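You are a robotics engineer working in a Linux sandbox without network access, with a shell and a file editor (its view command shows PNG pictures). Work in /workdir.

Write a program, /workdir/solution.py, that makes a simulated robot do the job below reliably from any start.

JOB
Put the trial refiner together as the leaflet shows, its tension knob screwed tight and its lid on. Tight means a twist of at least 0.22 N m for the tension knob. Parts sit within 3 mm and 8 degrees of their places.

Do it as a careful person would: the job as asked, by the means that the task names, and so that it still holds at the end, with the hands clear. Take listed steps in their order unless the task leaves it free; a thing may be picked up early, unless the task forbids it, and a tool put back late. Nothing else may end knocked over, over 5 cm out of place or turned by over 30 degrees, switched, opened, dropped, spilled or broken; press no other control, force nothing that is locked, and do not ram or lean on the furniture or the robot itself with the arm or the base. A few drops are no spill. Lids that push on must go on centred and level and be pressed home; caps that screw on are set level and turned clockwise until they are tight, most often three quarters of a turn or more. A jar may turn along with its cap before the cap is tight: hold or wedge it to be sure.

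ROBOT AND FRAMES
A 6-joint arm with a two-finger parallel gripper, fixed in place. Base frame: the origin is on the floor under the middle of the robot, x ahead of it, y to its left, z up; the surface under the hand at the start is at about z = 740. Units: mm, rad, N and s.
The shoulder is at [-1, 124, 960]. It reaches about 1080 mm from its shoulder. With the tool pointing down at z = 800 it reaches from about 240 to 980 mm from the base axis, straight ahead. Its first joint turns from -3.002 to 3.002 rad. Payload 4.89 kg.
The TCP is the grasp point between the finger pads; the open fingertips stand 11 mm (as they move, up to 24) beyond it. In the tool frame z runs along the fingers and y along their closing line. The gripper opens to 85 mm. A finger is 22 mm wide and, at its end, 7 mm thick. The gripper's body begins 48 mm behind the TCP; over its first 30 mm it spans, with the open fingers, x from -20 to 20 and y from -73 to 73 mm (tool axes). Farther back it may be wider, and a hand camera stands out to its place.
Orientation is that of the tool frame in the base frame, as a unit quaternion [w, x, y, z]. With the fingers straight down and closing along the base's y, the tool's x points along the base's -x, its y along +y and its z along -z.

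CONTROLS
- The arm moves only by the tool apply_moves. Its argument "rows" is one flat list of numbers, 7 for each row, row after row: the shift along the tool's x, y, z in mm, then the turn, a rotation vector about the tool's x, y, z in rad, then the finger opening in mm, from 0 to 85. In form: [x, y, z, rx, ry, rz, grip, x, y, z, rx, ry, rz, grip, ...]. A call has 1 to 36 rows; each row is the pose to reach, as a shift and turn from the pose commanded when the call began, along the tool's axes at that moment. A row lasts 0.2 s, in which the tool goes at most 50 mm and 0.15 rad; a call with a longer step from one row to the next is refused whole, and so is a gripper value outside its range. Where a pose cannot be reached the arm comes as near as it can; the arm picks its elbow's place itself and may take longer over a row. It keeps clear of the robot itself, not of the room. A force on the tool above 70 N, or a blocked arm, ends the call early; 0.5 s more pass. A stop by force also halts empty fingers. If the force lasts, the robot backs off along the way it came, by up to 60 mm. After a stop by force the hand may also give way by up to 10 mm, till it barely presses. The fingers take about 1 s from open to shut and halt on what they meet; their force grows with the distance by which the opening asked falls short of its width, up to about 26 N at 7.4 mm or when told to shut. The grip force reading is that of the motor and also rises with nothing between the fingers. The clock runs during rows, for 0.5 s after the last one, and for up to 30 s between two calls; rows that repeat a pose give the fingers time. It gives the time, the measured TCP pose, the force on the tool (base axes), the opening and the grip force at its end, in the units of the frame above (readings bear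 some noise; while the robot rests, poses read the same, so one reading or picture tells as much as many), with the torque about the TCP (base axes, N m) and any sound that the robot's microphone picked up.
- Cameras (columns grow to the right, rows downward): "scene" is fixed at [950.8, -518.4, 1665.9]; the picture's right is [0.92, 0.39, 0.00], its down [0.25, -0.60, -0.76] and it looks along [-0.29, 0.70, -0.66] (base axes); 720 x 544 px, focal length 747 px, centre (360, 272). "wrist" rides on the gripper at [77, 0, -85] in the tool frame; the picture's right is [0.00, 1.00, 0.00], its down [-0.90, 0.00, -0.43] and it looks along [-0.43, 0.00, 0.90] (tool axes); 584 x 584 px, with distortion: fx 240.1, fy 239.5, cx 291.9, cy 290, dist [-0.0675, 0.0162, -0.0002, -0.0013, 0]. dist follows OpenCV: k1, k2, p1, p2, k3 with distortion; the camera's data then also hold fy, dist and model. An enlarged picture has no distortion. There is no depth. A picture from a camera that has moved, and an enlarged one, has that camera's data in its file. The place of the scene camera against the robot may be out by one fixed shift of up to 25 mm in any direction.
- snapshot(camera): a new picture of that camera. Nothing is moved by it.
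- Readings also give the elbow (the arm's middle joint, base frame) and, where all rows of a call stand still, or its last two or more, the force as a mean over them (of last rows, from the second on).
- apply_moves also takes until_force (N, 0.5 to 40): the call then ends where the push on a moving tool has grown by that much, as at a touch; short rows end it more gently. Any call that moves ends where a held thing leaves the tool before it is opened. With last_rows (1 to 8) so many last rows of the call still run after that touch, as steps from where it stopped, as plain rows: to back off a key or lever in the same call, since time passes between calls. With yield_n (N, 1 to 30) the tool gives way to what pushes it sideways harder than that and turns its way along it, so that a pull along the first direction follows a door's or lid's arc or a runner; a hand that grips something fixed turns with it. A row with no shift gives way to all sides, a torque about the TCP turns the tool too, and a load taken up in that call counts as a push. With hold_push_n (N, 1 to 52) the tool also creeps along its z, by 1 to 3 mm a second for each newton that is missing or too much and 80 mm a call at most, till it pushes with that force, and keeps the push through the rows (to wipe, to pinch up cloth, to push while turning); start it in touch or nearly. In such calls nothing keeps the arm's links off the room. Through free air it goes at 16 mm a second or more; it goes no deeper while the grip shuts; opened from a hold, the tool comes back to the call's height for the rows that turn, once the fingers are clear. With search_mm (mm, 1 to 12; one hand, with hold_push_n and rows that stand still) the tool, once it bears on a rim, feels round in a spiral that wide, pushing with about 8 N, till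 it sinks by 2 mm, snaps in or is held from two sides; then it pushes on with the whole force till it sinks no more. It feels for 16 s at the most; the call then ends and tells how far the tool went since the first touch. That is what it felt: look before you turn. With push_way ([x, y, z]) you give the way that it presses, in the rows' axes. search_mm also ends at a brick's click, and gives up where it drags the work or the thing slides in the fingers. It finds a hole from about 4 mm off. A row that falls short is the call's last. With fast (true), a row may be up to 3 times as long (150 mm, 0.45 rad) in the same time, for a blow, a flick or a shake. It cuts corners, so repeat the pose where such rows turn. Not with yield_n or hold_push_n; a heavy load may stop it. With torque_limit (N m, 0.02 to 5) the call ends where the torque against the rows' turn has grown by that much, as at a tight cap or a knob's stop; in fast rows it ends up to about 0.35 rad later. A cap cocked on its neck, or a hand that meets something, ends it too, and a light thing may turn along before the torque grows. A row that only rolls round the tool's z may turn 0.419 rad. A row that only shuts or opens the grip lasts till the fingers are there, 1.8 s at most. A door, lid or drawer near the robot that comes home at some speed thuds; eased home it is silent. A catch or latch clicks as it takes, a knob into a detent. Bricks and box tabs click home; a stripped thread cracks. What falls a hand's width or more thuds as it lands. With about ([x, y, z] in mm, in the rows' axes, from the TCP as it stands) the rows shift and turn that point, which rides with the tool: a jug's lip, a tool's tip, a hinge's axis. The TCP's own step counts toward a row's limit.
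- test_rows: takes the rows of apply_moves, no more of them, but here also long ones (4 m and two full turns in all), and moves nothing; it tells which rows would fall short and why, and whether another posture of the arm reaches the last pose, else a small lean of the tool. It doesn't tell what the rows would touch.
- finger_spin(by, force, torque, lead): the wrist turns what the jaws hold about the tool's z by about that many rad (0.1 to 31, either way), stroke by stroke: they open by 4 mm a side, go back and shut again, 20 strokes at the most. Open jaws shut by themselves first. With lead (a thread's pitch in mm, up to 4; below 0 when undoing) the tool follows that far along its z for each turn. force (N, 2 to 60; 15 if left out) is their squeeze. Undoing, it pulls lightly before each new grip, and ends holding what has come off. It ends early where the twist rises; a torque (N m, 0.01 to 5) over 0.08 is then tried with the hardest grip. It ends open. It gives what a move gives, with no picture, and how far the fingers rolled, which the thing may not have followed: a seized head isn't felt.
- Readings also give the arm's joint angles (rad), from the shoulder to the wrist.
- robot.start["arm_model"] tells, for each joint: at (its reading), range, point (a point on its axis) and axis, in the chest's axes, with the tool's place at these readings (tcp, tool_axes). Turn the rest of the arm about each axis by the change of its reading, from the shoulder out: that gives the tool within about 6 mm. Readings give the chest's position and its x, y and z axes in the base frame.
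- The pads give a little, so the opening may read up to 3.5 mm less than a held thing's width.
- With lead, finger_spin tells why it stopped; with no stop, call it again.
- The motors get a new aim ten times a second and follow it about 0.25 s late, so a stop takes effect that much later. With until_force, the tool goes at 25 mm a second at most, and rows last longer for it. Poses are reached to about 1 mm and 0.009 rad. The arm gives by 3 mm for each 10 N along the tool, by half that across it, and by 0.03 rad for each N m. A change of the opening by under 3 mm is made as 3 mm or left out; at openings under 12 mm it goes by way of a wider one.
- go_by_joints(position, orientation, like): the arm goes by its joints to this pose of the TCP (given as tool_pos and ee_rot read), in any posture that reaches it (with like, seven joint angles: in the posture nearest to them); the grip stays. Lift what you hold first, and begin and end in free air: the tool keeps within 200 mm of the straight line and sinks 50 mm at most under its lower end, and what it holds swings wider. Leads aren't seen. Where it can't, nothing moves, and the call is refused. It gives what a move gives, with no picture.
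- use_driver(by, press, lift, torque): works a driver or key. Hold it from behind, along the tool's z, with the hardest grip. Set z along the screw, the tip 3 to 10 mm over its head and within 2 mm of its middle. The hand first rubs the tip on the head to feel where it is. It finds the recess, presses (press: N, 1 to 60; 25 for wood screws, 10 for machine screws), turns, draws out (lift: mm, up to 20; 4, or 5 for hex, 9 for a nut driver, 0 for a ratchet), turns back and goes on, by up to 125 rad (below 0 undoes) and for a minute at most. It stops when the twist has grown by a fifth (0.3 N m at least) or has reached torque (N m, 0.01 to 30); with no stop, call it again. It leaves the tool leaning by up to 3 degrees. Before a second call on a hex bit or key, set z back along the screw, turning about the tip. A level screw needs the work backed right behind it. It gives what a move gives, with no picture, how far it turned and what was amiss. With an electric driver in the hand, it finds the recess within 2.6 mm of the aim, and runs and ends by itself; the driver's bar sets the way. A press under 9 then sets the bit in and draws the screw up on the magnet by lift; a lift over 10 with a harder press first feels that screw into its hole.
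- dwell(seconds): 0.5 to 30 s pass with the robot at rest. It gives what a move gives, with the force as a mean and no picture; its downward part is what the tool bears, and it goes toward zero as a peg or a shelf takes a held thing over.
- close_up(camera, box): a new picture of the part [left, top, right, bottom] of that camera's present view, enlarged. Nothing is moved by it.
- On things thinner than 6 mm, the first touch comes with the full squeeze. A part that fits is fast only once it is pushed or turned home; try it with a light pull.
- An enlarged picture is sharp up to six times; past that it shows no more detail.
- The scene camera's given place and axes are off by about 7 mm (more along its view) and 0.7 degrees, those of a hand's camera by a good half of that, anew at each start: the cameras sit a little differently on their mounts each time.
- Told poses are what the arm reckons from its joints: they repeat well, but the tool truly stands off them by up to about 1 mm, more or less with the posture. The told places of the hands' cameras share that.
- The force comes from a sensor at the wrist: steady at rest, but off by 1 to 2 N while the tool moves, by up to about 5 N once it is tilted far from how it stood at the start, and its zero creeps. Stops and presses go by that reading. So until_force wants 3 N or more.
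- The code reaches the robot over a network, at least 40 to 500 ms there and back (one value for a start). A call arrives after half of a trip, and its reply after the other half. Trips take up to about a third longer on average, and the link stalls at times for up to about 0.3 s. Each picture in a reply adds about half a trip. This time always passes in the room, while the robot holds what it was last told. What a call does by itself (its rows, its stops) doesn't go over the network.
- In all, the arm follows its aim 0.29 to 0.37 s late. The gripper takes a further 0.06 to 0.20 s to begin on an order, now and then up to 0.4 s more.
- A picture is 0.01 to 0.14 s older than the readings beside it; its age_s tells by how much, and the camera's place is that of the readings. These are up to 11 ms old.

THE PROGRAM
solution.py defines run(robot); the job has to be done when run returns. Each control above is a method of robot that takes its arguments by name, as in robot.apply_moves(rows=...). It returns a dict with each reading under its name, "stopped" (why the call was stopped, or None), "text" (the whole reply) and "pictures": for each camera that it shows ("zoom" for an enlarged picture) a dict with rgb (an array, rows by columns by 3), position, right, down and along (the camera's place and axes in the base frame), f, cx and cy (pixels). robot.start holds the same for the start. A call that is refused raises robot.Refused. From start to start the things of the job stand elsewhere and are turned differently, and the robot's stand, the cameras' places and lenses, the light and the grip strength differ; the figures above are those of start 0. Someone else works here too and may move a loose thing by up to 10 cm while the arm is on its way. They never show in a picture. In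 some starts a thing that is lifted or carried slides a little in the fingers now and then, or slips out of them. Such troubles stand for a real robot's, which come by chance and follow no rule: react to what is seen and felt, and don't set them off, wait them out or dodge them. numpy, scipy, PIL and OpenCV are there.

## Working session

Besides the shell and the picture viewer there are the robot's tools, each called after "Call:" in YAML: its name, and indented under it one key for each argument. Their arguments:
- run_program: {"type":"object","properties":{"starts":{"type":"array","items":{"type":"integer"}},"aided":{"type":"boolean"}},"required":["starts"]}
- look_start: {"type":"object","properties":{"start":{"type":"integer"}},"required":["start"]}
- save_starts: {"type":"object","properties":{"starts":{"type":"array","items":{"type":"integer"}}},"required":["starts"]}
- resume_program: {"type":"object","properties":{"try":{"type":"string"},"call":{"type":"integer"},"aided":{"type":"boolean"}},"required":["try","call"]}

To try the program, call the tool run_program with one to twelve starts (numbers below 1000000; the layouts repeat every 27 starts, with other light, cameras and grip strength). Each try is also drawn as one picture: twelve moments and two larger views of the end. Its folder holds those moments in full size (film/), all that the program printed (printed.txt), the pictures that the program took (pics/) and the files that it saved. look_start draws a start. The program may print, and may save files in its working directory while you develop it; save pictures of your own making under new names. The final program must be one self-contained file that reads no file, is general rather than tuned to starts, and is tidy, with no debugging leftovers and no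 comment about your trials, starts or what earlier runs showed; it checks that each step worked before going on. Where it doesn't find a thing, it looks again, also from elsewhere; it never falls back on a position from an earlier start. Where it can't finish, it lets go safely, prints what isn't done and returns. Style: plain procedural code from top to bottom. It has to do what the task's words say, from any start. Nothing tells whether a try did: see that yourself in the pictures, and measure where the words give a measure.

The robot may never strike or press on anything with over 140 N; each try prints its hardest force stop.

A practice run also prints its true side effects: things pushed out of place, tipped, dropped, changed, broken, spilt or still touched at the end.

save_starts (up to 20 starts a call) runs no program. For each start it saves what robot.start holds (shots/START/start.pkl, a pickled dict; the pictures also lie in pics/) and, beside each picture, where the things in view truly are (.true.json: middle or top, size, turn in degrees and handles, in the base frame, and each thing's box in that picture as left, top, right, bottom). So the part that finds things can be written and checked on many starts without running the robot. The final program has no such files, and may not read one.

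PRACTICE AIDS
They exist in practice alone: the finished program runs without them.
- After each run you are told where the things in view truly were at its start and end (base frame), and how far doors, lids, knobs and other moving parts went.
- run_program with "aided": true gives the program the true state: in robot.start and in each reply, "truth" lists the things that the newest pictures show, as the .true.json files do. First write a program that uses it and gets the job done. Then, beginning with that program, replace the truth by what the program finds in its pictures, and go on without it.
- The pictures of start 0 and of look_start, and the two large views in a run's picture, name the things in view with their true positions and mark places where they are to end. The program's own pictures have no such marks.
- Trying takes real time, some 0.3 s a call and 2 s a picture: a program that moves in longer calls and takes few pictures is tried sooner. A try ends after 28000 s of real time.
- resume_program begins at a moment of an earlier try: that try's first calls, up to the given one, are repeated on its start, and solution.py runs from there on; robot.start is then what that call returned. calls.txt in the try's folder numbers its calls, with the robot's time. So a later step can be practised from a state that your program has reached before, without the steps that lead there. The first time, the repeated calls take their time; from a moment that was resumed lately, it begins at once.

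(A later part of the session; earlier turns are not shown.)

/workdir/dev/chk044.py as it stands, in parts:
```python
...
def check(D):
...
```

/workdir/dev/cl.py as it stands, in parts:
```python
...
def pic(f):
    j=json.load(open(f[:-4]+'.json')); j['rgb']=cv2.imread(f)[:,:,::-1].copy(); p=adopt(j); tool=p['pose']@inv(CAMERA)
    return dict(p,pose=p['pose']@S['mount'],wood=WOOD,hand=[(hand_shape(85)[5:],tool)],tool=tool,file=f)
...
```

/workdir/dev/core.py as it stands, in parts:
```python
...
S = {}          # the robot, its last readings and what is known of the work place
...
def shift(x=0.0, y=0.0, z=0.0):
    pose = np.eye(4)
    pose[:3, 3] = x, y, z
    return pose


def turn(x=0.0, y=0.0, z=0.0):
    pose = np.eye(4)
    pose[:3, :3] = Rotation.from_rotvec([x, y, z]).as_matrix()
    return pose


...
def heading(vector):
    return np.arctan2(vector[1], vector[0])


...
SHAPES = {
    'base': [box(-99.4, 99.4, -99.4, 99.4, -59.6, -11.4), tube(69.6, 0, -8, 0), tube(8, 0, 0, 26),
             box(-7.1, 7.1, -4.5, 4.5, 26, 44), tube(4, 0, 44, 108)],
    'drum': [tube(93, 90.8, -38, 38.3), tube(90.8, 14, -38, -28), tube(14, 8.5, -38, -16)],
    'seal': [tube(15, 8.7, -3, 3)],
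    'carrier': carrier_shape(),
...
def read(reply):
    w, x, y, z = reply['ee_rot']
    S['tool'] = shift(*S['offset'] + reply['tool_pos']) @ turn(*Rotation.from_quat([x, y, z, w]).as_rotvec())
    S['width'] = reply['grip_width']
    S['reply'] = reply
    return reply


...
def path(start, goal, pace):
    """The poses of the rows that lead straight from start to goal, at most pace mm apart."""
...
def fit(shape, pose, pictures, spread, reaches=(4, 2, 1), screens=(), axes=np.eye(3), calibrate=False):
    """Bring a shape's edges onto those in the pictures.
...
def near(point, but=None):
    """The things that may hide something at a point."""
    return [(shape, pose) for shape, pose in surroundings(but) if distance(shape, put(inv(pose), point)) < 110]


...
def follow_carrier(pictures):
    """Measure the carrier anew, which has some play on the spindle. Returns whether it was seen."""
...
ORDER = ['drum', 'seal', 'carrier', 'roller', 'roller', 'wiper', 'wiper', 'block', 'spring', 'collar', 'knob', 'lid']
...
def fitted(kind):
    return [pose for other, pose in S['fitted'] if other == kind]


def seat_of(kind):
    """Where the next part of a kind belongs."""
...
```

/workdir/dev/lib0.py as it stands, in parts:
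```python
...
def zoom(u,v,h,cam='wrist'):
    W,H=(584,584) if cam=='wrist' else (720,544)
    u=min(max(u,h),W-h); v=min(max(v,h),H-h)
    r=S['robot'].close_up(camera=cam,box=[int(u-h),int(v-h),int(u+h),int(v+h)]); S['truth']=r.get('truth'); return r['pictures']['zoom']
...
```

Call:
run_program:
  starts: [340,341,342,343,344,345,346,347,348]
  aided: false

```text
start 340: the program ran to its end; ended at 1152 s after 412 calls; force stops 0; side effects: none; picture: runs/052_start340/film.png
truly, at the start (base frame, mm): trial refiner base middle [415.0, -508.0, 829.0], turned -128.0 degrees; refiner drum middle [491.0, -258.0, 778.0], turned -135.0 degrees; stone carrier middle [164.0, -572.0, 749.0], turned 36.0 degrees; granite roller middle [296.0, -363.0, 770.0], turned -70.0 degrees; drum wiper middle [160.0, -725.0, 746.0], turned -137.0 degrees; granite roller middle [445.0, -713.0, 770.0], turned -91.0 degrees; drum wiper middle [-34.0, -749.0, 746.0], turned -143.0 degrees; pressure block middle [73.0, -745.0, 747.0], turned -166.0 degrees; spring collar middle [17.0, -625.0, 744.0], turned 86.0 degrees; drum lid middle [665.0, -379.0, 754.0], turned -133.0 degrees; tension knob middle [770.0, -271.0, 755.0], turned 62.0 degrees; draining board middle [262.0, -742.0, 752.0], turned -135.0 degrees
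truly, at the end (base frame, mm): trial refiner base middle [415.0, -508.0, 829.0], turned -128.0 degrees; refiner drum middle [416.0, -508.0, 848.0], turned -159.0 degrees; spindle seal middle [415.0, -508.0, 835.0], turned -133.0 degrees; stone carrier middle [415.0, -508.0, 847.0], turned 52.0 degrees; granite roller middle [388.0, -543.0, 850.0], turned -130.0 degrees; drum wiper middle [462.0, -545.0, 848.0], turned -128.0 degrees; granite roller middle [442.0, -473.0, 850.0], turned -130.0 degrees; drum wiper middle [367.0, -471.0, 848.0], turned -128.0 degrees; pressure block middle [416.0, -508.0, 863.0], turned -128.0 degrees; tension spring middle [416.0, -508.0, 883.0], turned -92.0 degrees; spring collar middle [416.0, -508.0, 899.0], turned 122.0 degrees; drum lid middle [416.0, -508.0, 894.0], turned -157.0 degrees; tension knob middle [415.0, -508.0, 918.0], turned 36.0 degrees; leaflet middle [608.0, -796.0, 873.0], turned -129.0 degrees; draining board middle [262.0, -742.0, 752.0], turned -135.0 degrees
The knob: it is not where it was measured.
All parts are fitted; the knob bore a twist of 0.45 N m.

start 341: the program ran to its end; ended at 1284 s after 423 calls; force stops 0; side effects: none; picture: runs/052_start341/film.png
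truly, at the start (base frame, mm): trial refiner base middle [518.0, -601.0, 829.0], turned -139.0 degrees; refiner drum middle [562.0, -331.0, 778.0], turned -134.0 degrees; spindle seal middle [840.0, -322.0, 743.0], turned -79.0 degrees; stone carrier middle [271.0, -633.0, 749.0], turned 44.0 degrees; granite roller middle [198.0, -782.0, 770.0], turned -74.0 degrees; drum wiper middle [440.0, -824.0, 746.0], turned -50.0 degrees; granite roller middle [381.0, -491.0, 770.0], turned -176.0 degrees; drum wiper middle [347.0, -891.0, 752.0], turned 135.0 degrees; pressure block middle [155.0, -900.0, 747.0], turned -152.0 degrees; tension spring middle [625.0, -170.0, 753.0], turned -14.0 degrees; spring collar middle [81.0, -657.0, 744.0], turned -142.0 degrees; drum lid middle [746.0, -467.0, 754.0], turned -129.0 degrees; tension knob middle [654.0, -237.0, 755.0], turned -43.0 degrees
truly, at the end (base frame, mm): trial refiner base middle [518.0, -601.0, 829.0], turned -139.0 degrees; refiner drum middle [518.0, -601.0, 848.0], turned -139.0 degrees; spindle seal middle [518.0, -601.0, 835.0], turned -111.0 degrees; stone carrier middle [519.0, -600.0, 847.0], turned 41.0 degrees; granite roller middle [553.0, -571.0, 850.0], turned -141.0 degrees; drum wiper middle [557.0, -646.0, 848.0], turned -140.0 degrees; granite roller middle [485.0, -629.0, 850.0], turned 39.0 degrees; drum wiper middle [481.0, -556.0, 848.0], turned -140.0 degrees; pressure block middle [518.0, -601.0, 863.0], turned -140.0 degrees; tension spring middle [518.0, -600.0, 882.0], turned -45.0 degrees; spring collar middle [518.0, -600.0, 899.0], turned -105.0 degrees; drum lid middle [518.0, -601.0, 894.0], turned -148.0 degrees; tension knob middle [518.0, -601.0, 918.0], turned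 -102.0 degrees; leaflet middle [665.0, -864.0, 873.0], turned -141.0 degrees; draining board middle [332.0, -813.0, 752.0], turned -135.0 degrees
The seal: it is not where it was measured.
All parts are fitted; the knob bore a twist of 0.43 N m.

start 342: the program ran to its end; ended at 1086 s after 408 calls; force stops 0; side effects: none; picture: runs/052_start342/film.png
truly, at the start (base frame, mm): trial refiner base middle [675.0, 91.0, 829.0], turned -93.0 degrees; refiner drum middle [567.0, 315.0, 778.0], turned -83.0 degrees; spindle seal middle [534.0, 572.0, 743.0], turned 134.0 degrees; stone carrier middle [528.0, -160.0, 749.0], turned -134.0 degrees; granite roller middle [864.0, -151.0, 770.0], turned 113.0 degrees; drum wiper middle [644.0, -327.0, 746.0], turned -163.0 degrees; granite roller middle [846.0, 32.0, 770.0], turned 133.0 degrees; drum wiper middle [720.0, -406.0, 746.0], turned 41.0 degrees; pressure block middle [511.0, -394.0, 747.0], turned -43.0 degrees; tension spring middle [665.0, 459.0, 753.0], turned 4.0 degrees; spring collar middle [648.0, -405.0, 744.0], turned 64.0 degrees; drum lid middle [855.0, 338.0, 754.0], turned -92.0 degrees; tension knob middle [890.0, 479.0, 755.0], turned 16.0 degrees
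truly, at the end (base frame, mm): trial refiner base middle [675.0, 91.0, 829.0], turned -93.0 degrees; refiner drum middle [675.0, 91.0, 848.0], turned -116.0 degrees; spindle seal middle [675.0, 90.0, 835.0], turned 86.0 degrees; stone carrier middle [674.0, 91.0, 847.0], turned 87.0 degrees; granite roller middle [676.0, 135.0, 850.0], turned -94.0 degrees; drum wiper middle [616.0, 94.0, 848.0], turned -93.0 degrees; granite roller middle [672.0, 46.0, 850.0], turned 86.0 degrees; drum wiper middle [733.0, 87.0, 848.0], turned -93.0 degrees; pressure block middle [674.0, 91.0, 863.0], turned -93.0 degrees; tension spring middle [674.0, 91.0, 883.0], turned -27.0 degrees; spring collar middle [674.0, 91.0, 899.0], turned 109.0 degrees; drum lid middle [675.0, 91.0, 894.0], turned -110.0 degrees; tension knob middle [675.0, 91.0, 918.0], turned -47.0 degrees; draining board middle [760.0, -190.0, 752.0], turned -90.0 degrees; leaflet middle [1044.0, 4.0, 873.0], turned -91.0 degrees
All parts are fitted; the knob bore a twist of 0.42 N m.

start 343: the program ran to its end; ended at 1479 s after 526 calls; force stops 0; side effects: none; picture: runs/052_start343/film.png
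truly, at the start (base frame, mm): trial refiner base middle [488.0, 539.0, 829.0], turned -53.0 degrees; refiner drum middle [206.0, 621.0, 778.0], turned -48.0 degrees; spindle seal middle [263.0, 895.0, 743.0], turned 54.0 degrees; stone carrier middle [573.0, 334.0, 749.0], turned -47.0 degrees; granite roller middle [665.0, 597.0, 770.0], turned -30.0 degrees; drum wiper middle [843.0, 289.0, 749.0], turned 161.0 degrees; granite roller middle [634.0, 151.0, 770.0], turned -177.0 degrees; drum wiper middle [872.0, 405.0, 746.0], turned -9.0 degrees; pressure block middle [711.0, 292.0, 747.0], turned 173.0 degrees; tension spring middle [336.0, 490.0, 753.0], turned 9.0 degrees; spring collar middle [763.0, 245.0, 744.0], turned -33.0 degrees; drum lid middle [390.0, 822.0, 754.0], turned -52.0 degrees; tension knob middle [171.0, 887.0, 755.0], turned 48.0 degrees
truly, at the end (base frame, mm): trial refiner base middle [488.0, 539.0, 829.0], turned -53.0 degrees; refiner drum middle [488.0, 539.0, 848.0], turned -73.0 degrees; spindle seal middle [488.0, 540.0, 835.0], turned 14.0 degrees; stone carrier middle [488.0, 540.0, 847.0], turned 127.0 degrees; granite roller middle [515.0, 504.0, 850.0], turned 127.0 degrees; drum wiper middle [536.0, 575.0, 848.0], turned 127.0 degrees; granite roller middle [461.0, 576.0, 850.0], turned -54.0 degrees; drum wiper middle [442.0, 506.0, 848.0], turned -53.0 degrees; pressure block middle [488.0, 540.0, 863.0], turned -55.0 degrees; tension spring middle [488.0, 540.0, 882.0], turned -2.0 degrees; spring collar middle [488.0, 539.0, 899.0], turned -16.0 degrees; drum lid middle [487.0, 539.0, 894.0], turned -87.0 degrees; tension knob middle [488.0, 539.0, 918.0], turned -14.0 degrees; draining board middle [742.0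, 403.0, 752.0], turned -45.0 degrees; leaflet middle [706.0, 831.0, 873.0], turned -46.0 degrees
The wiper: it has turned in the fingers.
The wiper: it has slipped out of the fingers.
The wiper: it has slipped out of the fingers.
All parts are fitted; the knob bore a twist of 0.43 N m.

start 344: the program ran to its end; ended at 1488 s after 545 calls; force stops 0; side effects: none; picture: runs/052_start344/film.png
truly, at the start (base frame, mm): trial refiner base middle [531.0, -456.0, 829.0], turned 134.0 degrees; refiner drum middle [666.0, -281.0, 778.0], turned -129.0 degrees; spindle seal middle [943.0, -374.0, 743.0], turned -157.0 degrees; stone carrier middle [308.0, -596.0, 749.0], turned -57.0 degrees; granite roller middle [208.0, -810.0, 770.0], turned 122.0 degrees; drum wiper middle [142.0, -692.0, 746.0], turned 159.0 degrees; granite roller middle [488.0, -884.0, 770.0], turned -166.0 degrees; drum wiper middle [323.0, -779.0, 753.0], turned 55.0 degrees; pressure block middle [238.0, -713.0, 747.0], turned 135.0 degrees; tension spring middle [903.0, -187.0, 753.0], turned 22.0 degrees; spring collar middle [277.0, -877.0, 744.0], turned 96.0 degrees; drum lid middle [825.0, -491.0, 754.0], turned -136.0 degrees; tension knob middle [757.0, -142.0, 755.0], turned -10.0 degrees
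truly, at the end (base frame, mm): trial refiner base middle [531.0, -456.0, 829.0], turned 134.0 degrees; refiner drum middle [531.0, -456.0, 848.0], turned -144.0 degrees; spindle seal middle [531.0, -456.0, 835.0], turned 178.0 degrees; stone carrier middle [531.0, -457.0, 847.0], turned -46.0 degrees; granite roller middle [563.0, -489.0, 850.0], turned 133.0 degrees; drum wiper middle [490.0, -497.0, 848.0], turned 134.0 degrees; granite roller middle [499.0, -423.0, 850.0], turned 134.0 degrees; drum wiper middle [573.0, -415.0, 848.0], turned 134.0 degrees; pressure block middle [530.0, -456.0, 863.0], turned 133.0 degrees; tension spring middle [531.0, -455.0, 882.0], turned -21.0 degrees; spring collar middle [531.0, -456.0, 899.0], turned 129.0 degrees; drum lid middle [532.0, -456.0, 894.0], turned -152.0 degrees; tension knob middle [531.0, -456.0, 918.0], turned -123.0 degrees; draining board middle [432.0, -719.0, 752.0], turned -132.0 degrees
The drum: it is not where it was measured.
The wiper: it does not go down into its place.
The block: it has slipped out of the fingers.
All parts are fitted; the knob bore a twist of 0.52 N m.

start 345: the program ran to its end; ended at 1393 s after 465 calls; force stops 0; side effects: none; picture: runs/052_start345/film.png
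truly, at the start (base frame, mm): trial refiner base middle [517.0, 552.0, 829.0], turned -45.0 degrees; refiner drum middle [253.0, 624.0, 778.0], turned -36.0 degrees; spindle seal middle [200.0, 819.0, 743.0], turned -148.0 degrees; stone carrier middle [559.0, 308.0, 749.0], turned -34.0 degrees; granite roller middle [671.0, 403.0, 778.0], turned -109.0 degrees; drum wiper middle [726.0, 544.0, 746.0], turned 105.0 degrees; granite roller middle [377.0, 423.0, 770.0], turned 118.0 degrees; drum wiper middle [696.0, 254.0, 746.0], turned -176.0 degrees; pressure block middle [854.0, 150.0, 747.0], turned 68.0 degrees; tension spring middle [52.0, 722.0, 753.0], turned -13.0 degrees; spring collar middle [800.0, 198.0, 744.0], turned -53.0 degrees; drum lid middle [416.0, 821.0, 754.0], turned -57.0 degrees; tension knob middle [135.0, 710.0, 755.0], turned 45.0 degrees
truly, at the end (base frame, mm): trial refiner base middle [517.0, 552.0, 829.0], turned -45.0 degrees; refiner drum middle [516.0, 552.0, 848.0], turned -68.0 degrees; spindle seal middle [516.0, 552.0, 835.0], turned -176.0 degrees; stone carrier middle [516.0, 552.0, 847.0], turned -45.0 degrees; granite roller middle [484.0, 585.0, 850.0], turned 134.0 degrees; drum wiper middle [474.0, 511.0, 848.0], turned -45.0 degrees; granite roller middle [548.0, 520.0, 850.0], turned -47.0 degrees; drum wiper middle [559.0, 594.0, 848.0], turned 135.0 degrees; pressure block middle [516.0, 552.0, 863.0], turned -46.0 degrees; tension spring middle [516.0, 551.0, 882.0], turned -6.0 degrees; spring collar middle [517.0, 551.0, 899.0], turned -9.0 degrees; drum lid middle [514.0, 551.0, 894.0], turned -70.0 degrees; tension knob middle [517.0, 552.0, 918.0], turned -3.0 degrees; leaflet middle [838.0, 683.0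, 873.0], turned -48.0 degrees; draining board middle [734.0, 381.0, 752.0], turned -49.0 degrees
The carrier: it has slipped out of the fingers.
The wiper: it has slipped out of the fingers.
The spring: it has slipped out of the fingers.
All parts are fitted; the knob bore a twist of 0.45 N m.

start 346: the program ran to its end; ended at 1235 s after 408 calls; force stops 0; side effects: none; picture: runs/052_start346/film.png
truly, at the start (base frame, mm): trial refiner base middle [591.0, 441.0, 829.0], turned -51.0 degrees; refiner drum middle [347.0, 556.0, 778.0], turned -137.0 degrees; spindle seal middle [245.0, 755.0, 743.0], turned 135.0 degrees; stone carrier middle [800.0, 3.0, 749.0], turned -136.0 degrees; granite roller middle [707.0, 276.0, 770.0], turned 93.0 degrees; drum wiper middle [735.0, 529.0, 746.0], turned 128.0 degrees; granite roller middle [1002.0, 363.0, 770.0], turned 62.0 degrees; drum wiper middle [632.0, 124.0, 746.0], turned -148.0 degrees; pressure block middle [728.0, 114.0, 747.0], turned 24.0 degrees; tension spring middle [236.0, 678.0, 753.0], turned -114.0 degrees; spring collar middle [607.0, 215.0, 744.0], turned -54.0 degrees; drum lid middle [520.0, 682.0, 754.0], turned -45.0 degrees; tension knob middle [377.0, 759.0, 755.0], turned -143.0 degrees
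truly, at the end (base frame, mm): trial refiner base middle [591.0, 441.0, 829.0], turned -51.0 degrees; refiner drum middle [590.0, 441.0, 848.0], turned -158.0 degrees; spindle seal middle [591.0, 441.0, 835.0], turned 96.0 degrees; stone carrier middle [590.0, 442.0, 847.0], turned 129.0 degrees; granite roller middle [619.0, 407.0, 850.0], turned -52.0 degrees; drum wiper middle [635.0, 478.0, 848.0], turned -51.0 degrees; granite roller middle [562.0, 477.0, 850.0], turned -52.0 degrees; drum wiper middle [546.0, 404.0, 848.0], turned -50.0 degrees; pressure block middle [591.0, 441.0, 863.0], turned -50.0 degrees; tension spring middle [591.0, 441.0, 882.0], turned -148.0 degrees; spring collar middle [591.0, 441.0, 899.0], turned -41.0 degrees; drum lid middle [590.0, 441.0, 894.0], turned -66.0 degrees; tension knob middle [591.0, 441.0, 918.0], turned 172.0 degrees; leaflet middle [885.0, 624.0, 873.0], turned -45.0 degrees; draining board middle [848.0, 297.0, 752.0], turned -45.0 degrees
The seal: it is not where it was measured.
All parts are fitted; the knob bore a twist of 0.45 N m.

start 347: the program ran to its end; ended at 1594 s after 548 calls; force stops 0; side effects: none; picture: runs/052_start347/film.png
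truly, at the start (base frame, mm): trial refiner base middle [426.0, -515.0, 829.0], turned -54.0 degrees; refiner drum middle [594.0, -315.0, 778.0], turned -43.0 degrees; spindle seal middle [691.0, -145.0, 743.0], turned -44.0 degrees; stone carrier middle [215.0, -627.0, 749.0], turned -131.0 degrees; granite roller middle [519.0, -664.0, 770.0], turned -171.0 degrees; drum wiper middle [66.0, -674.0, 746.0], turned -23.0 degrees; granite roller middle [227.0, -829.0, 778.0], turned 141.0 degrees; drum wiper middle [341.0, -706.0, 750.0], turned -46.0 degrees; pressure block middle [97.0, -823.0, 747.0], turned -163.0 degrees; tension spring middle [867.0, -351.0, 753.0], turned 11.0 degrees; spring collar middle [131.0, -707.0, 744.0], turned -58.0 degrees; drum lid middle [751.0, -556.0, 754.0], turned -123.0 degrees; tension knob middle [788.0, -225.0, 755.0], turned 175.0 degrees
truly, at the end (base frame, mm): trial refiner base middle [426.0, -515.0, 829.0], turned -54.0 degrees; refiner drum middle [426.0, -515.0, 848.0], turned -67.0 degrees; spindle seal middle [426.0, -515.0, 835.0], turned -85.0 degrees; stone carrier middle [426.0, -515.0, 847.0], turned -54.0 degrees; granite roller middle [400.0, -479.0, 850.0], turned 125.0 degrees; drum wiper middle [473.0, -481.0, 848.0], turned -53.0 degrees; granite roller middle [452.0, -552.0, 850.0], turned 126.0 degrees; drum wiper middle [378.0, -550.0, 848.0], turned 125.0 degrees; pressure block middle [426.0, -515.0, 862.0], turned -57.0 degrees; tension spring middle [427.0, -515.0, 882.0], turned -29.0 degrees; spring collar middle [426.0, -515.0, 899.0], turned -39.0 degrees; drum lid middle [426.0, -515.0, 894.0], turned -150.0 degrees; tension knob middle [426.0, -515.0, 918.0], turned 10.0 degrees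; draining board middle [321.0, -807.0, 752.0], turned -136.0 degrees; leaflet middle [576.0, -878.0, 873.0], turned -132.0 degrees
The wiper: it does not go down into its place.
The wiper: it has slipped out of the fingers.
The wiper: it is not in the fingers, which read 0.0 mm.
The wiper: it has slipped out of the fingers.
All parts are fitted; the knob bore a twist of 0.44 N m.

start 348: the program ran to its end; ended at 1105 s after 427 calls; force stops 0; side effects: none; picture: runs/052_start348/film.png
truly, at the start (base frame, mm): trial refiner base middle [376.0, 441.0, 829.0], turned 135.0 degrees; refiner drum middle [202.0, 614.0, 778.0], turned -47.0 degrees; spindle seal middle [34.0, 743.0, 743.0], turned -123.0 degrees; stone carrier middle [545.0, 311.0, 749.0], turned -125.0 degrees; granite roller middle [454.0, 636.0, 770.0], turned 87.0 degrees; drum wiper middle [641.0, 206.0, 746.0], turned -90.0 degrees; granite roller middle [867.0, 328.0, 770.0], turned 123.0 degrees; drum wiper middle [681.0, 121.0, 746.0], turned -97.0 degrees; pressure block middle [695.0, 529.0, 747.0], turned -51.0 degrees; tension spring middle [123.0, 863.0, 753.0], turned 140.0 degrees; spring collar middle [630.0, 73.0, 744.0], turned 22.0 degrees; drum lid middle [321.0, 835.0, 754.0], turned 138.0 degrees; tension knob middle [-10.0, 779.0, 755.0], turned 18.0 degrees
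truly, at the end (base frame, mm): trial refiner base middle [376.0, 441.0, 829.0], turned 135.0 degrees; refiner drum middle [377.0, 440.0, 848.0], turned -78.0 degrees; spindle seal middle [376.0, 442.0, 835.0], turned -155.0 degrees; stone carrier middle [376.0, 441.0, 847.0], turned 134.0 degrees; granite roller middle [407.0, 409.0, 850.0], turned -47.0 degrees; drum wiper middle [334.0, 401.0, 848.0], turned -46.0 degrees; granite roller middle [344.0, 474.0, 850.0], turned -47.0 degrees; drum wiper middle [418.0, 483.0, 848.0], turned -45.0 degrees; pressure block middle [376.0, 441.0, 863.0], turned -46.0 degrees; tension spring middle [376.0, 441.0, 882.0], turned 109.0 degrees; spring collar middle [377.0, 441.0, 899.0], turned 95.0 degrees; drum lid middle [378.0, 440.0, 894.0], turned 131.0 degrees; tension knob middle [376.0, 441.0, 918.0], turned -70.0 degrees; draining board middle [672.0, 403.0, 752.0], turned -45.0 degrees
The roller: it has slipped out of the fingers.
The collar: it has slipped out of the fingers.
All parts are fitted; the knob bore a twist of 0.45 N m.
```

```bash
cd /workdir; cat > dev/chk052.py <<'E'
from chk044 import check
check({
340:"415 -508 829 -128|416 -508 848 -159|415 -508 835 -133|415 -508 847 52|388 -543 850 -130|462 -545 848 -128|442 -473 850 -130|367 -471 848 -128|416 -508 863 -128|416 -508 883 -92|416 -508 899 122|416 -508 894 -157|415 -508 918 36",
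341:"518 -601 829 -139|518 -601 848 -139|518 -601 835 -111|519 -600 847 41|553 -571 850 -141|557 -646 848 -140|485 -629 850 39|481 -556 848 -140|518 -601 863 -140|518 -600 882 -45|518 -600 899 -105|518 -601 894 -148|518 -601 918 -102",
342:"675 91 829 -93|675 91 848 -116|675 90 835 86|674 91 847 87|676 135 850 -94|616 94 848 -93|672 46 850 86|733 87 848 -93|674 91 863 -93|674 91 883 -27|674 91 899 109|675 91 894 -110|675 91 918 -47",
343:"488 539 829 -53|488 539 848 -73|488 540 835 14|488 540 847 127|515 504 850 127|536 575 848 127|461 576 850 -54|442 506 848 -53|488 540 863 -55|488 540 882 -2|488 539 899 -16|487 539 894 -87|488 539 918 -14",
344:"531 -456 829 134|531 -456 848 -144|531 -456 835 178|531 -457 847 -46|563 -489 850 133|490 -497 848 134|499 -423 850 134|573 -415 848 134|530 -456 863 133|531 -455 882 -21|531 -456 899 129|532 -456 894 -152|531 -456 918 -123",
345:"517 552 829 -45|516 552 848 -68|516 552 835 -176|516 552 847 -45|484 585 850 134|474 511 848 -45|548 520 850 -47|559 594 848 135|516 552 863 -46|516 551 882 -6|517 551 899 -9|514 551 894 -70|517 552 918 -3",
346:"591 441 829 -51|590 441 848 -158|591 441 835 96|590 442 847 129|619 407 850 -52|635 478 848 -51|562 477 850 -52|546 404 848 -50|591 441 863 -50|591 441 882 -148|591 441 899 -41|590 441 894 -66|591 441 918 172",
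347:"426 -515 829 -54|426 -515 848 -67|426 -515 835 -85|426 -515 847 -54|400 -479 850 125|473 -481 848 -53|452 -552 850 126|378 -550 848 125|426 -515 862 -57|427 -515 882 -29|426 -515 899 -39|426 -515 894 -150|426 -515 918 10",
348:"376 441 829 135|377 440 848 -78|376 442 835 -155|376 441 847 134|407 409 850 -47|334 401 848 -46|344 474 850 -47|418 483 848 -45|376 441 863 -46|376 441 882 109|377 441 899 95|378 440 894 131|376 441 918 -70",
})
E
cd dev; python chk052.py; cd ..; for s in 345 348 346; do echo == $s; tail -26 runs/052_start$s/calls.txt | cut -c1-220; done; cat dev/cl.py
```

```text
340 worst 1.4 mm (spring)  worst 2 deg (roller) dru 1.0 sea 0.0 car 0.0 rol 0.8 wip 0.6 rol 0.8 wip 1.4 blo 1.0 spr 1.4 col 1.0 lid 1.0 kno 0.0
341 worst 1.9 mm (wiper)  worst 2 deg (roller) dru 0.0 sea 0.0 car 1.4 rol 1.1 wip 0.3 rol 1.8 wip 1.9 blo 0.0 spr 1.0 col 1.0 lid 0.0 kno 0.0
342 worst 1.6 mm (roller)  worst 1 deg (roller) dru 0.0 sea 1.0 car 1.0 rol 1.6 wip 0.2 rol 0.6 wip 1.5 blo 1.0 spr 1.4 col 1.0 lid 0.0 kno 0.0
343 worst 3.0 mm (wiper)  worst 2 deg (block) dru 0.0 sea 1.0 car 1.0 rol 0.9 wip 0.7 rol 1.1 wip 3.0 blo 1.0 spr 1.0 col 0.0 lid 1.0 kno 0.0
344 worst 1.7 mm (wiper)  worst 1 deg (roller) dru 0.0 sea 0.0 car 1.0 rol 1.0 wip 1.7 rol 1.0 wip 0.7 blo 1.0 spr 1.0 col 0.0 lid 1.0 kno 0.0
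345 worst 3.2 mm (lid)  worst 2 deg (roller) dru 1.0 sea 1.0 car 1.0 rol 1.7 wip 1.4 rol 0.8 wip 0.1 blo 1.0 spr 1.4 col 1.0 lid 3.2 kno 0.0
346 worst 2.1 mm (wiper)  worst 1 deg (wiper) dru 1.0 sea 0.0 car 1.4 rol 1.0 wip 2.1 rol 1.2 wip 1.1 blo 0.0 spr 0.0 col 0.0 lid 1.0 kno 0.0
347 worst 1.3 mm (wiper)  worst 3 deg (block) dru 0.0 sea 0.0 car 0.0 rol 0.6 wip 1.3 rol 0.7 wip 0.1 blo 1.0 spr 1.0 col 0.0 lid 0.0 kno 0.0
348 worst 2.2 mm (lid)  worst 2 deg (roller) dru 1.4 sea 1.0 car 0.0 rol 0.8 wip 1.9 rol 1.2 wip 0.1 blo 0.0 spr 0.0 col 1.0 lid 2.2 kno 0.0
== 345
440 1321.6 s close_up
441 1328.5 s apply_moves
442 1328.8 s close_up
443 1333.8 s apply_moves
444 1334.2 s close_up
445 1336.8 s apply_moves
446 1341.5 s apply_moves
447 1341.9 s close_up
448 1345.2 s apply_moves
449 1347.5 s apply_moves
450 1349.8 s apply_moves
451 1352.5 s apply_moves
452 1355.4 s apply_moves
453 1357.0 s apply_moves
454 1357.3 s close_up
455 1359.8 s apply_moves
456 1365.6 s apply_moves
457 1373.6 s apply_moves
458 1376.2 s apply_moves
459 1379.1 s apply_moves
460 1381.3 s apply_moves
461 1384.2 s apply_moves
462 1386.8 s apply_moves
463 1387.2 s close_up
464 1391.9 s apply_moves
465 1392.3 s close_up
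== 348
402 1044.3 s apply_moves
403 1044.4 s close_up
404 1046.9 s apply_moves
405 1051.1 s apply_moves
406 1051.1 s close_up
407 1053.8 s apply_moves
408 1055.6 s apply_moves
409 1057.5 s apply_moves
410 1058.8 s apply_moves
411 1060.5 s apply_moves
412 1062.5 s apply_moves
413 1064.9 s apply_moves
414 1066.2 s apply_moves
415 1066.2 s close_up
416 1068.2 s apply_moves
417 1073.4 s apply_moves
418 1089.3 s apply_moves
419 1091.5 s apply_moves
420 1094.0 s apply_moves
421 1095.8 s apply_moves
422 1096.8 s apply_moves
423 1099.2 s apply_moves
424 1101.1 s apply_moves
425 1101.1 s close_up
426 1105.3 s apply_moves
427 1105.4 s close_up
== 346
383 1171.2 s apply_moves
384 1171.6 s close_up
385 1178.3 s apply_moves
386 1178.6 s close_up
387 1183.7 s apply_moves
388 1184.1 s close_up
389 1186.8 s apply_moves
390 1191.3 s apply_moves
391 1191.6 s close_up
392 1195.0 s apply_moves
393 1197.4 s apply_moves
394 1199.7 s apply_moves
395 1202.4 s apply_moves
396 1205.3 s apply_moves
397 1206.9 s apply_moves
398 1207.3 s close_up
399 1209.8 s apply_moves
400 1215.9 s apply_moves
401 1218.5 s apply_moves
402 1221.4 s apply_moves
403 1223.7 s apply_moves
404 1226.8 s apply_moves
405 1229.2 s apply_moves
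406 1229.6 s close_up
407 1234.3 s apply_moves
408 1234.7 s close_up
# offline replay of clean runs: calibrates the mount against the true base
import sys; sys.path.insert(0,'/workdir/dev')
from rp import *
import json
BASE={250:(869,8,95),251:(483,-384,-45),252:(516,526,-39),253:(407,464,-44),254:(328,-481,45),255:(589,490,-54),256:(606,524,-48),257:(449,484,38),258:(643,468,133),259:(415,-508,-128),260:(518,-601,-139),261:(675,91,-93),
262:(488,539,-53),263:(531,-456,134),264:(516,552,-45),265:(591,441,-51),266:(426,-515,-54),267:(376,441,135),268:(509,549,-53),269:(484,343,-48),270:(613,510,135),271:(418,-414,-44),272:(552,-422,-127),273:(672,-372,-135),274:(759,-75,-97),276:(509,460,-44)}
def pic(f):
    j=json.load(open(f[:-4]+'.json')); j['rgb']=cv2.imread(f)[:,:,::-1].copy(); p=adopt(j); tool=p['pose']@inv(CAMERA)
    return dict(p,pose=p['pose']@S['mount'],wood=WOOD,hand=[(hand_shape(85)[5:],tool)],tool=tool,file=f)
def setup(s):
    run=sorted(glob.glob('/workdir/runs/04[456]_start%d'%s))[0]; files=sorted(glob.glob(run+'/pics/*zoom.png'))
    x,y,a=BASE[s]; S.update(mount=np.eye(4),table=740.,held=None,fixtures=[],loose=[],disturbed=set())
    P=[pic(f) for f in files[:7]]; b=shift(x,y,810)@turn(z=np.radians(a))
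    b,sup=fit(SHAPES['base'],b,P,[5,5,0.001,0.003,0.003,0.02],(8,5,3,2,1,1),calibrate=True)
    S['base']=shift(*b[:3,3])@turn(z=heading(b[:,0])); S['fitted']=[]
    for k in ORDER[:-1]: S['fitted'].append((k,shift(z=-8*(k=='knob'))@seat_of(k)))
    calls=[l.split() for l in open(run+'/calls.txt') if l[0].isdigit()]; names=[c[-1] for c in calls]
    last=max(i for i,n in enumerate(names) if n=='finger_spin'); k=sum(n=='close_up' for n in names[:last])
    return files[k+2:-6]      # the pictures taken to square the carrier
```

```bash
cd /workdir; sed -n 1,30p dev/rp.py; cat > dev/t60.py <<'E'
import sys; sys.path.insert(0,'/workdir/dev')
from cl import *
import chk044, re
from multiprocessing import Pool
T={}
for f in ('chk051.py','chk052.py'):
    for s,t in re.findall(r'(\d+):"(.*?)"',open('/workdir/dev/'+f).read()): T[int(s)]=np.array([[float(v) for v in p.split()] for p in t.split('|')])
def prep(s):
    run=sorted(glob.glob('/workdir/runs/05*_start%d'%s))[0]; files=sorted(glob.glob(run+'/pics/*zoom.png'))
    x,y,_,a=T[s][0]; S.update(mount=np.eye(4),table=740.,held=None,fixtures=[],loose=[],disturbed=set())
    P=[pic(f) for f in files[:7]]; b=shift(x,y,810)@turn(z=np.radians(a))
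    b,sup=fit(SHAPES['base'],b,P,[5,5,0.001,0.003,0.003,0.02],(8,5,3,2,1,1),calibrate=True)
    S['base']=shift(*b[:3,3])@turn(z=heading(b[:,0])); S['fitted']=[]
    for k in ORDER[:-1]: S['fitted'].append((k,shift(z=-8*(k=='knob'))@seat_of(k)))
    return files
def one(s):
    files=prep(s); P=[pic(f) for f in files[-2:]]; out='%d'%s
    for kind,i in (('lid',11),('drum',1),('knob',12)):
        g=seat_of('lid') if kind=='lid' else fitted(kind)[0]
        scr=near(g[:3,3],g) if kind=='lid' else []
        p,sup=max((fit(SHAPES[kind],g@turn(z=y),P,[2,2,3,0.05,0.05,0.04],(3,2,1),scr) for y in ((0,.35,.7) if kind=='knob' else (0,))),key=lambda r:r[1])
        out+=' | %s seen %5.1f %5.1f %5.1f (%.2f) true %2d %2d'%(kind,*(p-g)[:3,3],sup,*(T[s][i]-T[s][0])[:2])
    calls=[l.split() for l in open(files[0].split('/pics')[0]+'/calls.txt') if l[0].isdigit()]
    k=[i for i,c in enumerate(calls) if c[-1]=='close_up'][-3]
    return out+'  calls after regauge %d'%(len(calls)-k)
if __name__=='__main__':
    with Pool(4) as p:
        for o in p.map(one,sorted(T)): print(o)
E
timeout 560 python dev/t60.py
```

```text
import sys; sys.path.insert(0,'/workdir/dev')
from core import *
import pickle,glob,time
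np.set_printoptions(precision=2,suppress=True,linewidth=190)
def load(run):
    run=glob.glob('/workdir/runs/'+run)[0]; P=pickle.load(open(run+'/pics.pkl','rb')); files=sorted(glob.glob(run+'/pics/*zoom.png'),key=lambda f:int(f.split('/')[-1].split('_')[0]))
    for p,f in zip(P,files[len(files)-len(P):]): p['file']=f
    return P
def use(p):
    S.update(pickle.loads(p['state'])); p=dict(p); p['rgb']=cv2.imread(p['file'])[:,:,::-1].copy(); p['tone']=np.sqrt(p['rgb'].astype(np.float32)+10); return p
def truth(p,kind,near):
    c=[t for t in p['truth'] if t['name'].split()[-1]==kind]
    return min(c,key=lambda t:norm(t['centre']-near)) if c else None
def draw(p,items,size=380,txt='',zoom=None):
    im=p['rgb'][:,:,::-1].copy(); c,h=np.array([292,292.]),292
    if zoom is not None: c=pixels(p,zoom[0]); h=zoom[1]*p['f']/put(inv(p['pose']),zoom[0])[2]
    k=size/2/h; im=cv2.warpAffine(im,np.array([[k,0,size/2-k*c[0]],[0,k,size/2-k*c[1]]]),(size,size))
    for (shape,T),col in zip(items,[(0,255,0),(0,0,255),(255,0,255),(255,255,0)]*5):
        pts,_=visible_edges(dict(p,hand=[]),shape,T,())
        for u in (pixels(p,put(T,pts))-c)*k+size/2: cv2.circle(im,(int(u[0]*8),int(u[1]*8)),6,col,-1,cv2.LINE_AA,3)
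    cv2.putText(im,txt,(3,12),0,0.45,(0,255,255)); return im
def sheet(tiles,cols=4):
    tiles=tiles+[tiles[0]*0]*(-len(tiles)%cols); cv2.imwrite('/tmp/m.png',np.vstack([np.hstack(tiles[i:i+cols]) for i in range(0,len(tiles),cols)]))
330 | lid seen   0.5  -0.1   0.3 (0.63) true  0  0 | drum seen  -0.4   0.2   0.0 (0.41) true -1  0 | knob seen   0.2   0.1  -0.1 (0.72) true  0  0  calls after regauge 11
331 | lid seen   0.5   0.3   0.3 (0.70) true  0  1 | drum seen   0.5  -0.3  -0.1 (0.45) true  0  0 | knob seen  -0.4  -0.0  -0.0 (0.83) true  0  0  calls after regauge 11
332 | lid seen   0.5   0.0   0.2 (0.66) true  1  0 | drum seen   0.3   0.7  -0.2 (0.43) true  0  1 | knob seen  -0.2   0.4   0.1 (0.83) true  0  0  calls after regauge 11
333 | lid seen  -0.1   0.1   0.7 (0.59) true  0  0 | drum seen  -0.1   0.6   0.2 (0.36) true  0  0 | knob seen  -0.2  -0.4   0.7 (0.83) true  0  0  calls after regauge 11
334 | lid seen  -0.5   0.5   0.6 (0.63) true -1  0 | drum seen   0.1  -0.7  -0.3 (0.35) true  0 -1 | knob seen  -0.1  -0.2   1.1 (0.78) true  0  0  calls after regauge 11
335 | lid seen   0.0   0.8   0.3 (0.77) true  0  1 | drum seen  -0.3  -0.4  -0.1 (0.41) true  0  0 | knob seen   0.0   0.1   0.6 (0.83) true  0  0  calls after regauge 11
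336 | lid seen   0.0   0.7   0.2 (0.66) true -1  0 | drum seen   0.1  -0.0  -0.1 (0.42) true -1  0 | knob seen  -0.2  -0.1   0.7 (0.78) true  0  0  calls after regauge 11
337 | lid seen   0.6   0.6   0.5 (0.74) true  0  0 | drum seen   0.3   0.5   0.1 (0.42) true  0  0 | knob seen   0.0   0.0   0.6 (0.85) true  0  0  calls after regauge 11
338 | lid seen   0.6  -0.1   0.4 (0.62) true  0 -1 | drum seen   0.1   0.1   0.0 (0.41) true  0  0 | knob seen  -0.3  -0.2  -0.0 (0.76) true  0  0  calls after regauge 11
339 | lid seen  -0.1   0.2   0.3 (0.73) true  0  0 | drum seen  -0.5   0.0  -0.1 (0.41) true  0  0 | knob seen  -0.3  -0.2   0.5 (0.81) true  0  0  calls after regauge 11
340 | lid seen   0.4  -0.6   0.6 (0.64) true  1  0 | drum seen   0.4  -0.1  -0.6 (0.27) true  1  0 | knob seen  -0.3   0.1   1.0 (0.75) true  0  0  calls after regauge 11
341 | lid seen  -0.1  -0.5   0.3 (0.74) true  0  0 | drum seen  -0.6  -0.1   0.0 (0.46) true  0  0 | knob seen  -0.1   0.0   0.3 (0.90) true  0  0  calls after regauge 11
342 | lid seen   0.3   0.3   0.4 (0.63) true  0  0 | drum seen   0.3   0.2   0.1 (0.41) true  0  0 | knob seen  -0.2   0.3   0.6 (0.81) true  0  0  calls after regauge 11
343 | lid seen  -1.0   0.4   0.2 (0.64) true -1  0 | drum seen  -0.2  -0.2  -0.1 (0.44) true  0  0 | knob seen   0.3   0.1   0.3 (0.75) true  0  0  calls after regauge 11
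344 | lid seen   0.7  -0.0   0.1 (0.62) true  1  0 | drum seen   0.2  -0.1  -0.1 (0.36) true  0  0 | knob seen  -0.4   0.1   0.7 (0.74) true  0  0  calls after regauge 11
345 | lid seen  -1.8  -0.2  -0.8 (0.67) true -3 -1 | drum seen  -0.4   0.2   0.0 (0.51) true -1  0 | knob seen  -0.0  -0.1  -0.0 (0.85) true  0  0  calls after regauge 12
346 | lid seen  -0.2   0.2   0.2 (0.79) true -1  0 | drum seen  -0.3   0.2  -0.2 (0.39) true -1  0 | knob seen  -0.4  -0.2   0.6 (0.85) true  0  0  calls after regauge 11
347 | lid seen   0.1  -0.1   0.3 (0.73) true  0  0 | drum seen   0.5   0.2  -0.0 (0.41) true  0  0 | knob seen   0.1  -0.2   0.3 (0.86) true  0  0  calls after regauge 11
348 | lid seen   1.9  -0.4   0.5 (0.55) true  2 -1 | drum seen   0.4  -0.6   0.3 (0.36) true  1 -1 | knob seen   0.0  -0.2   0.6 (0.82) true  0  0  calls after regauge 13
```

```bash
cd /workdir; cat > dev/t61.py <<'E'
from t60 import *
def one(s):
    files=prep(s); P=[pic(f) for f in files[-8:-6]]; out='%d'%s
    follow_carrier(P); c=inv(S['base'])@fitted('carrier')[0]; out+=' carrier %.1f %.1f %.1f deg'%(*c[:2,3],np.degrees(heading(c[:,0])))
    for kind in ('wiper','roller'):
      for g in fitted(kind):
        p,sup=fit(SHAPES[kind],g,P,[2,2,1,0.02,0.02,0.04],(3,2,1),near(g[:3,3],g))
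        out+=' | %s %4.1f %4.1f -> %.1f (%.2f)'%(kind,*(p-g)[:2,3],norm((p-g)[:2,3]),sup)
    return out
if __name__=='__main__':
    with Pool(4) as p:
        for o in p.map(one,[343,336,346,333,338,341]): print(o)
E
cd dev; timeout 500 python t61.py
```

```text
343 carrier -0.3 0.4 -0.3 deg | wiper -0.2 -0.1 -> 0.2 (0.59) | wiper  1.0  2.0 -> 2.3 (0.59) | roller -0.8  0.6 -> 1.0 (0.67) | roller -1.1  0.5 -> 1.2 (0.64)
336 carrier -0.1 0.6 -0.2 deg | wiper -0.4 -0.5 -> 0.6 (0.61) | wiper  1.2  1.5 -> 1.9 (0.72) | roller -0.9 -0.8 -> 1.2 (0.67) | roller -1.1  0.1 -> 1.1 (0.70)
346 carrier -0.4 0.1 0.5 deg | wiper -2.1  0.2 -> 2.1 (0.63) | wiper  1.0  1.1 -> 1.5 (0.73) | roller -0.3  0.7 -> 0.8 (0.74) | roller -1.0  0.9 -> 1.3 (0.76)
333 carrier 0.7 0.6 0.3 deg | wiper -0.1 -0.7 -> 0.7 (0.53) | wiper  1.1  0.4 -> 1.2 (0.54) | roller  0.1 -1.7 -> 1.7 (0.59) | roller -0.2 -0.2 -> 0.3 (0.59)
338 carrier -0.4 -0.3 0.3 deg | wiper  0.8 -0.7 -> 1.0 (0.58) | wiper  0.3 -0.0 -> 0.3 (0.44) | roller -0.5  0.2 -> 0.6 (0.52) | roller -0.7 -1.0 -> 1.2 (0.66)
341 carrier -0.4 0.2 -0.1 deg | wiper  0.6  0.2 -> 0.7 (0.67) | wiper  1.2 -0.3 -> 1.3 (0.71) | roller  0.7  1.2 -> 1.4 (0.68) | roller  0.7  0.5 -> 0.9 (0.74)
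```

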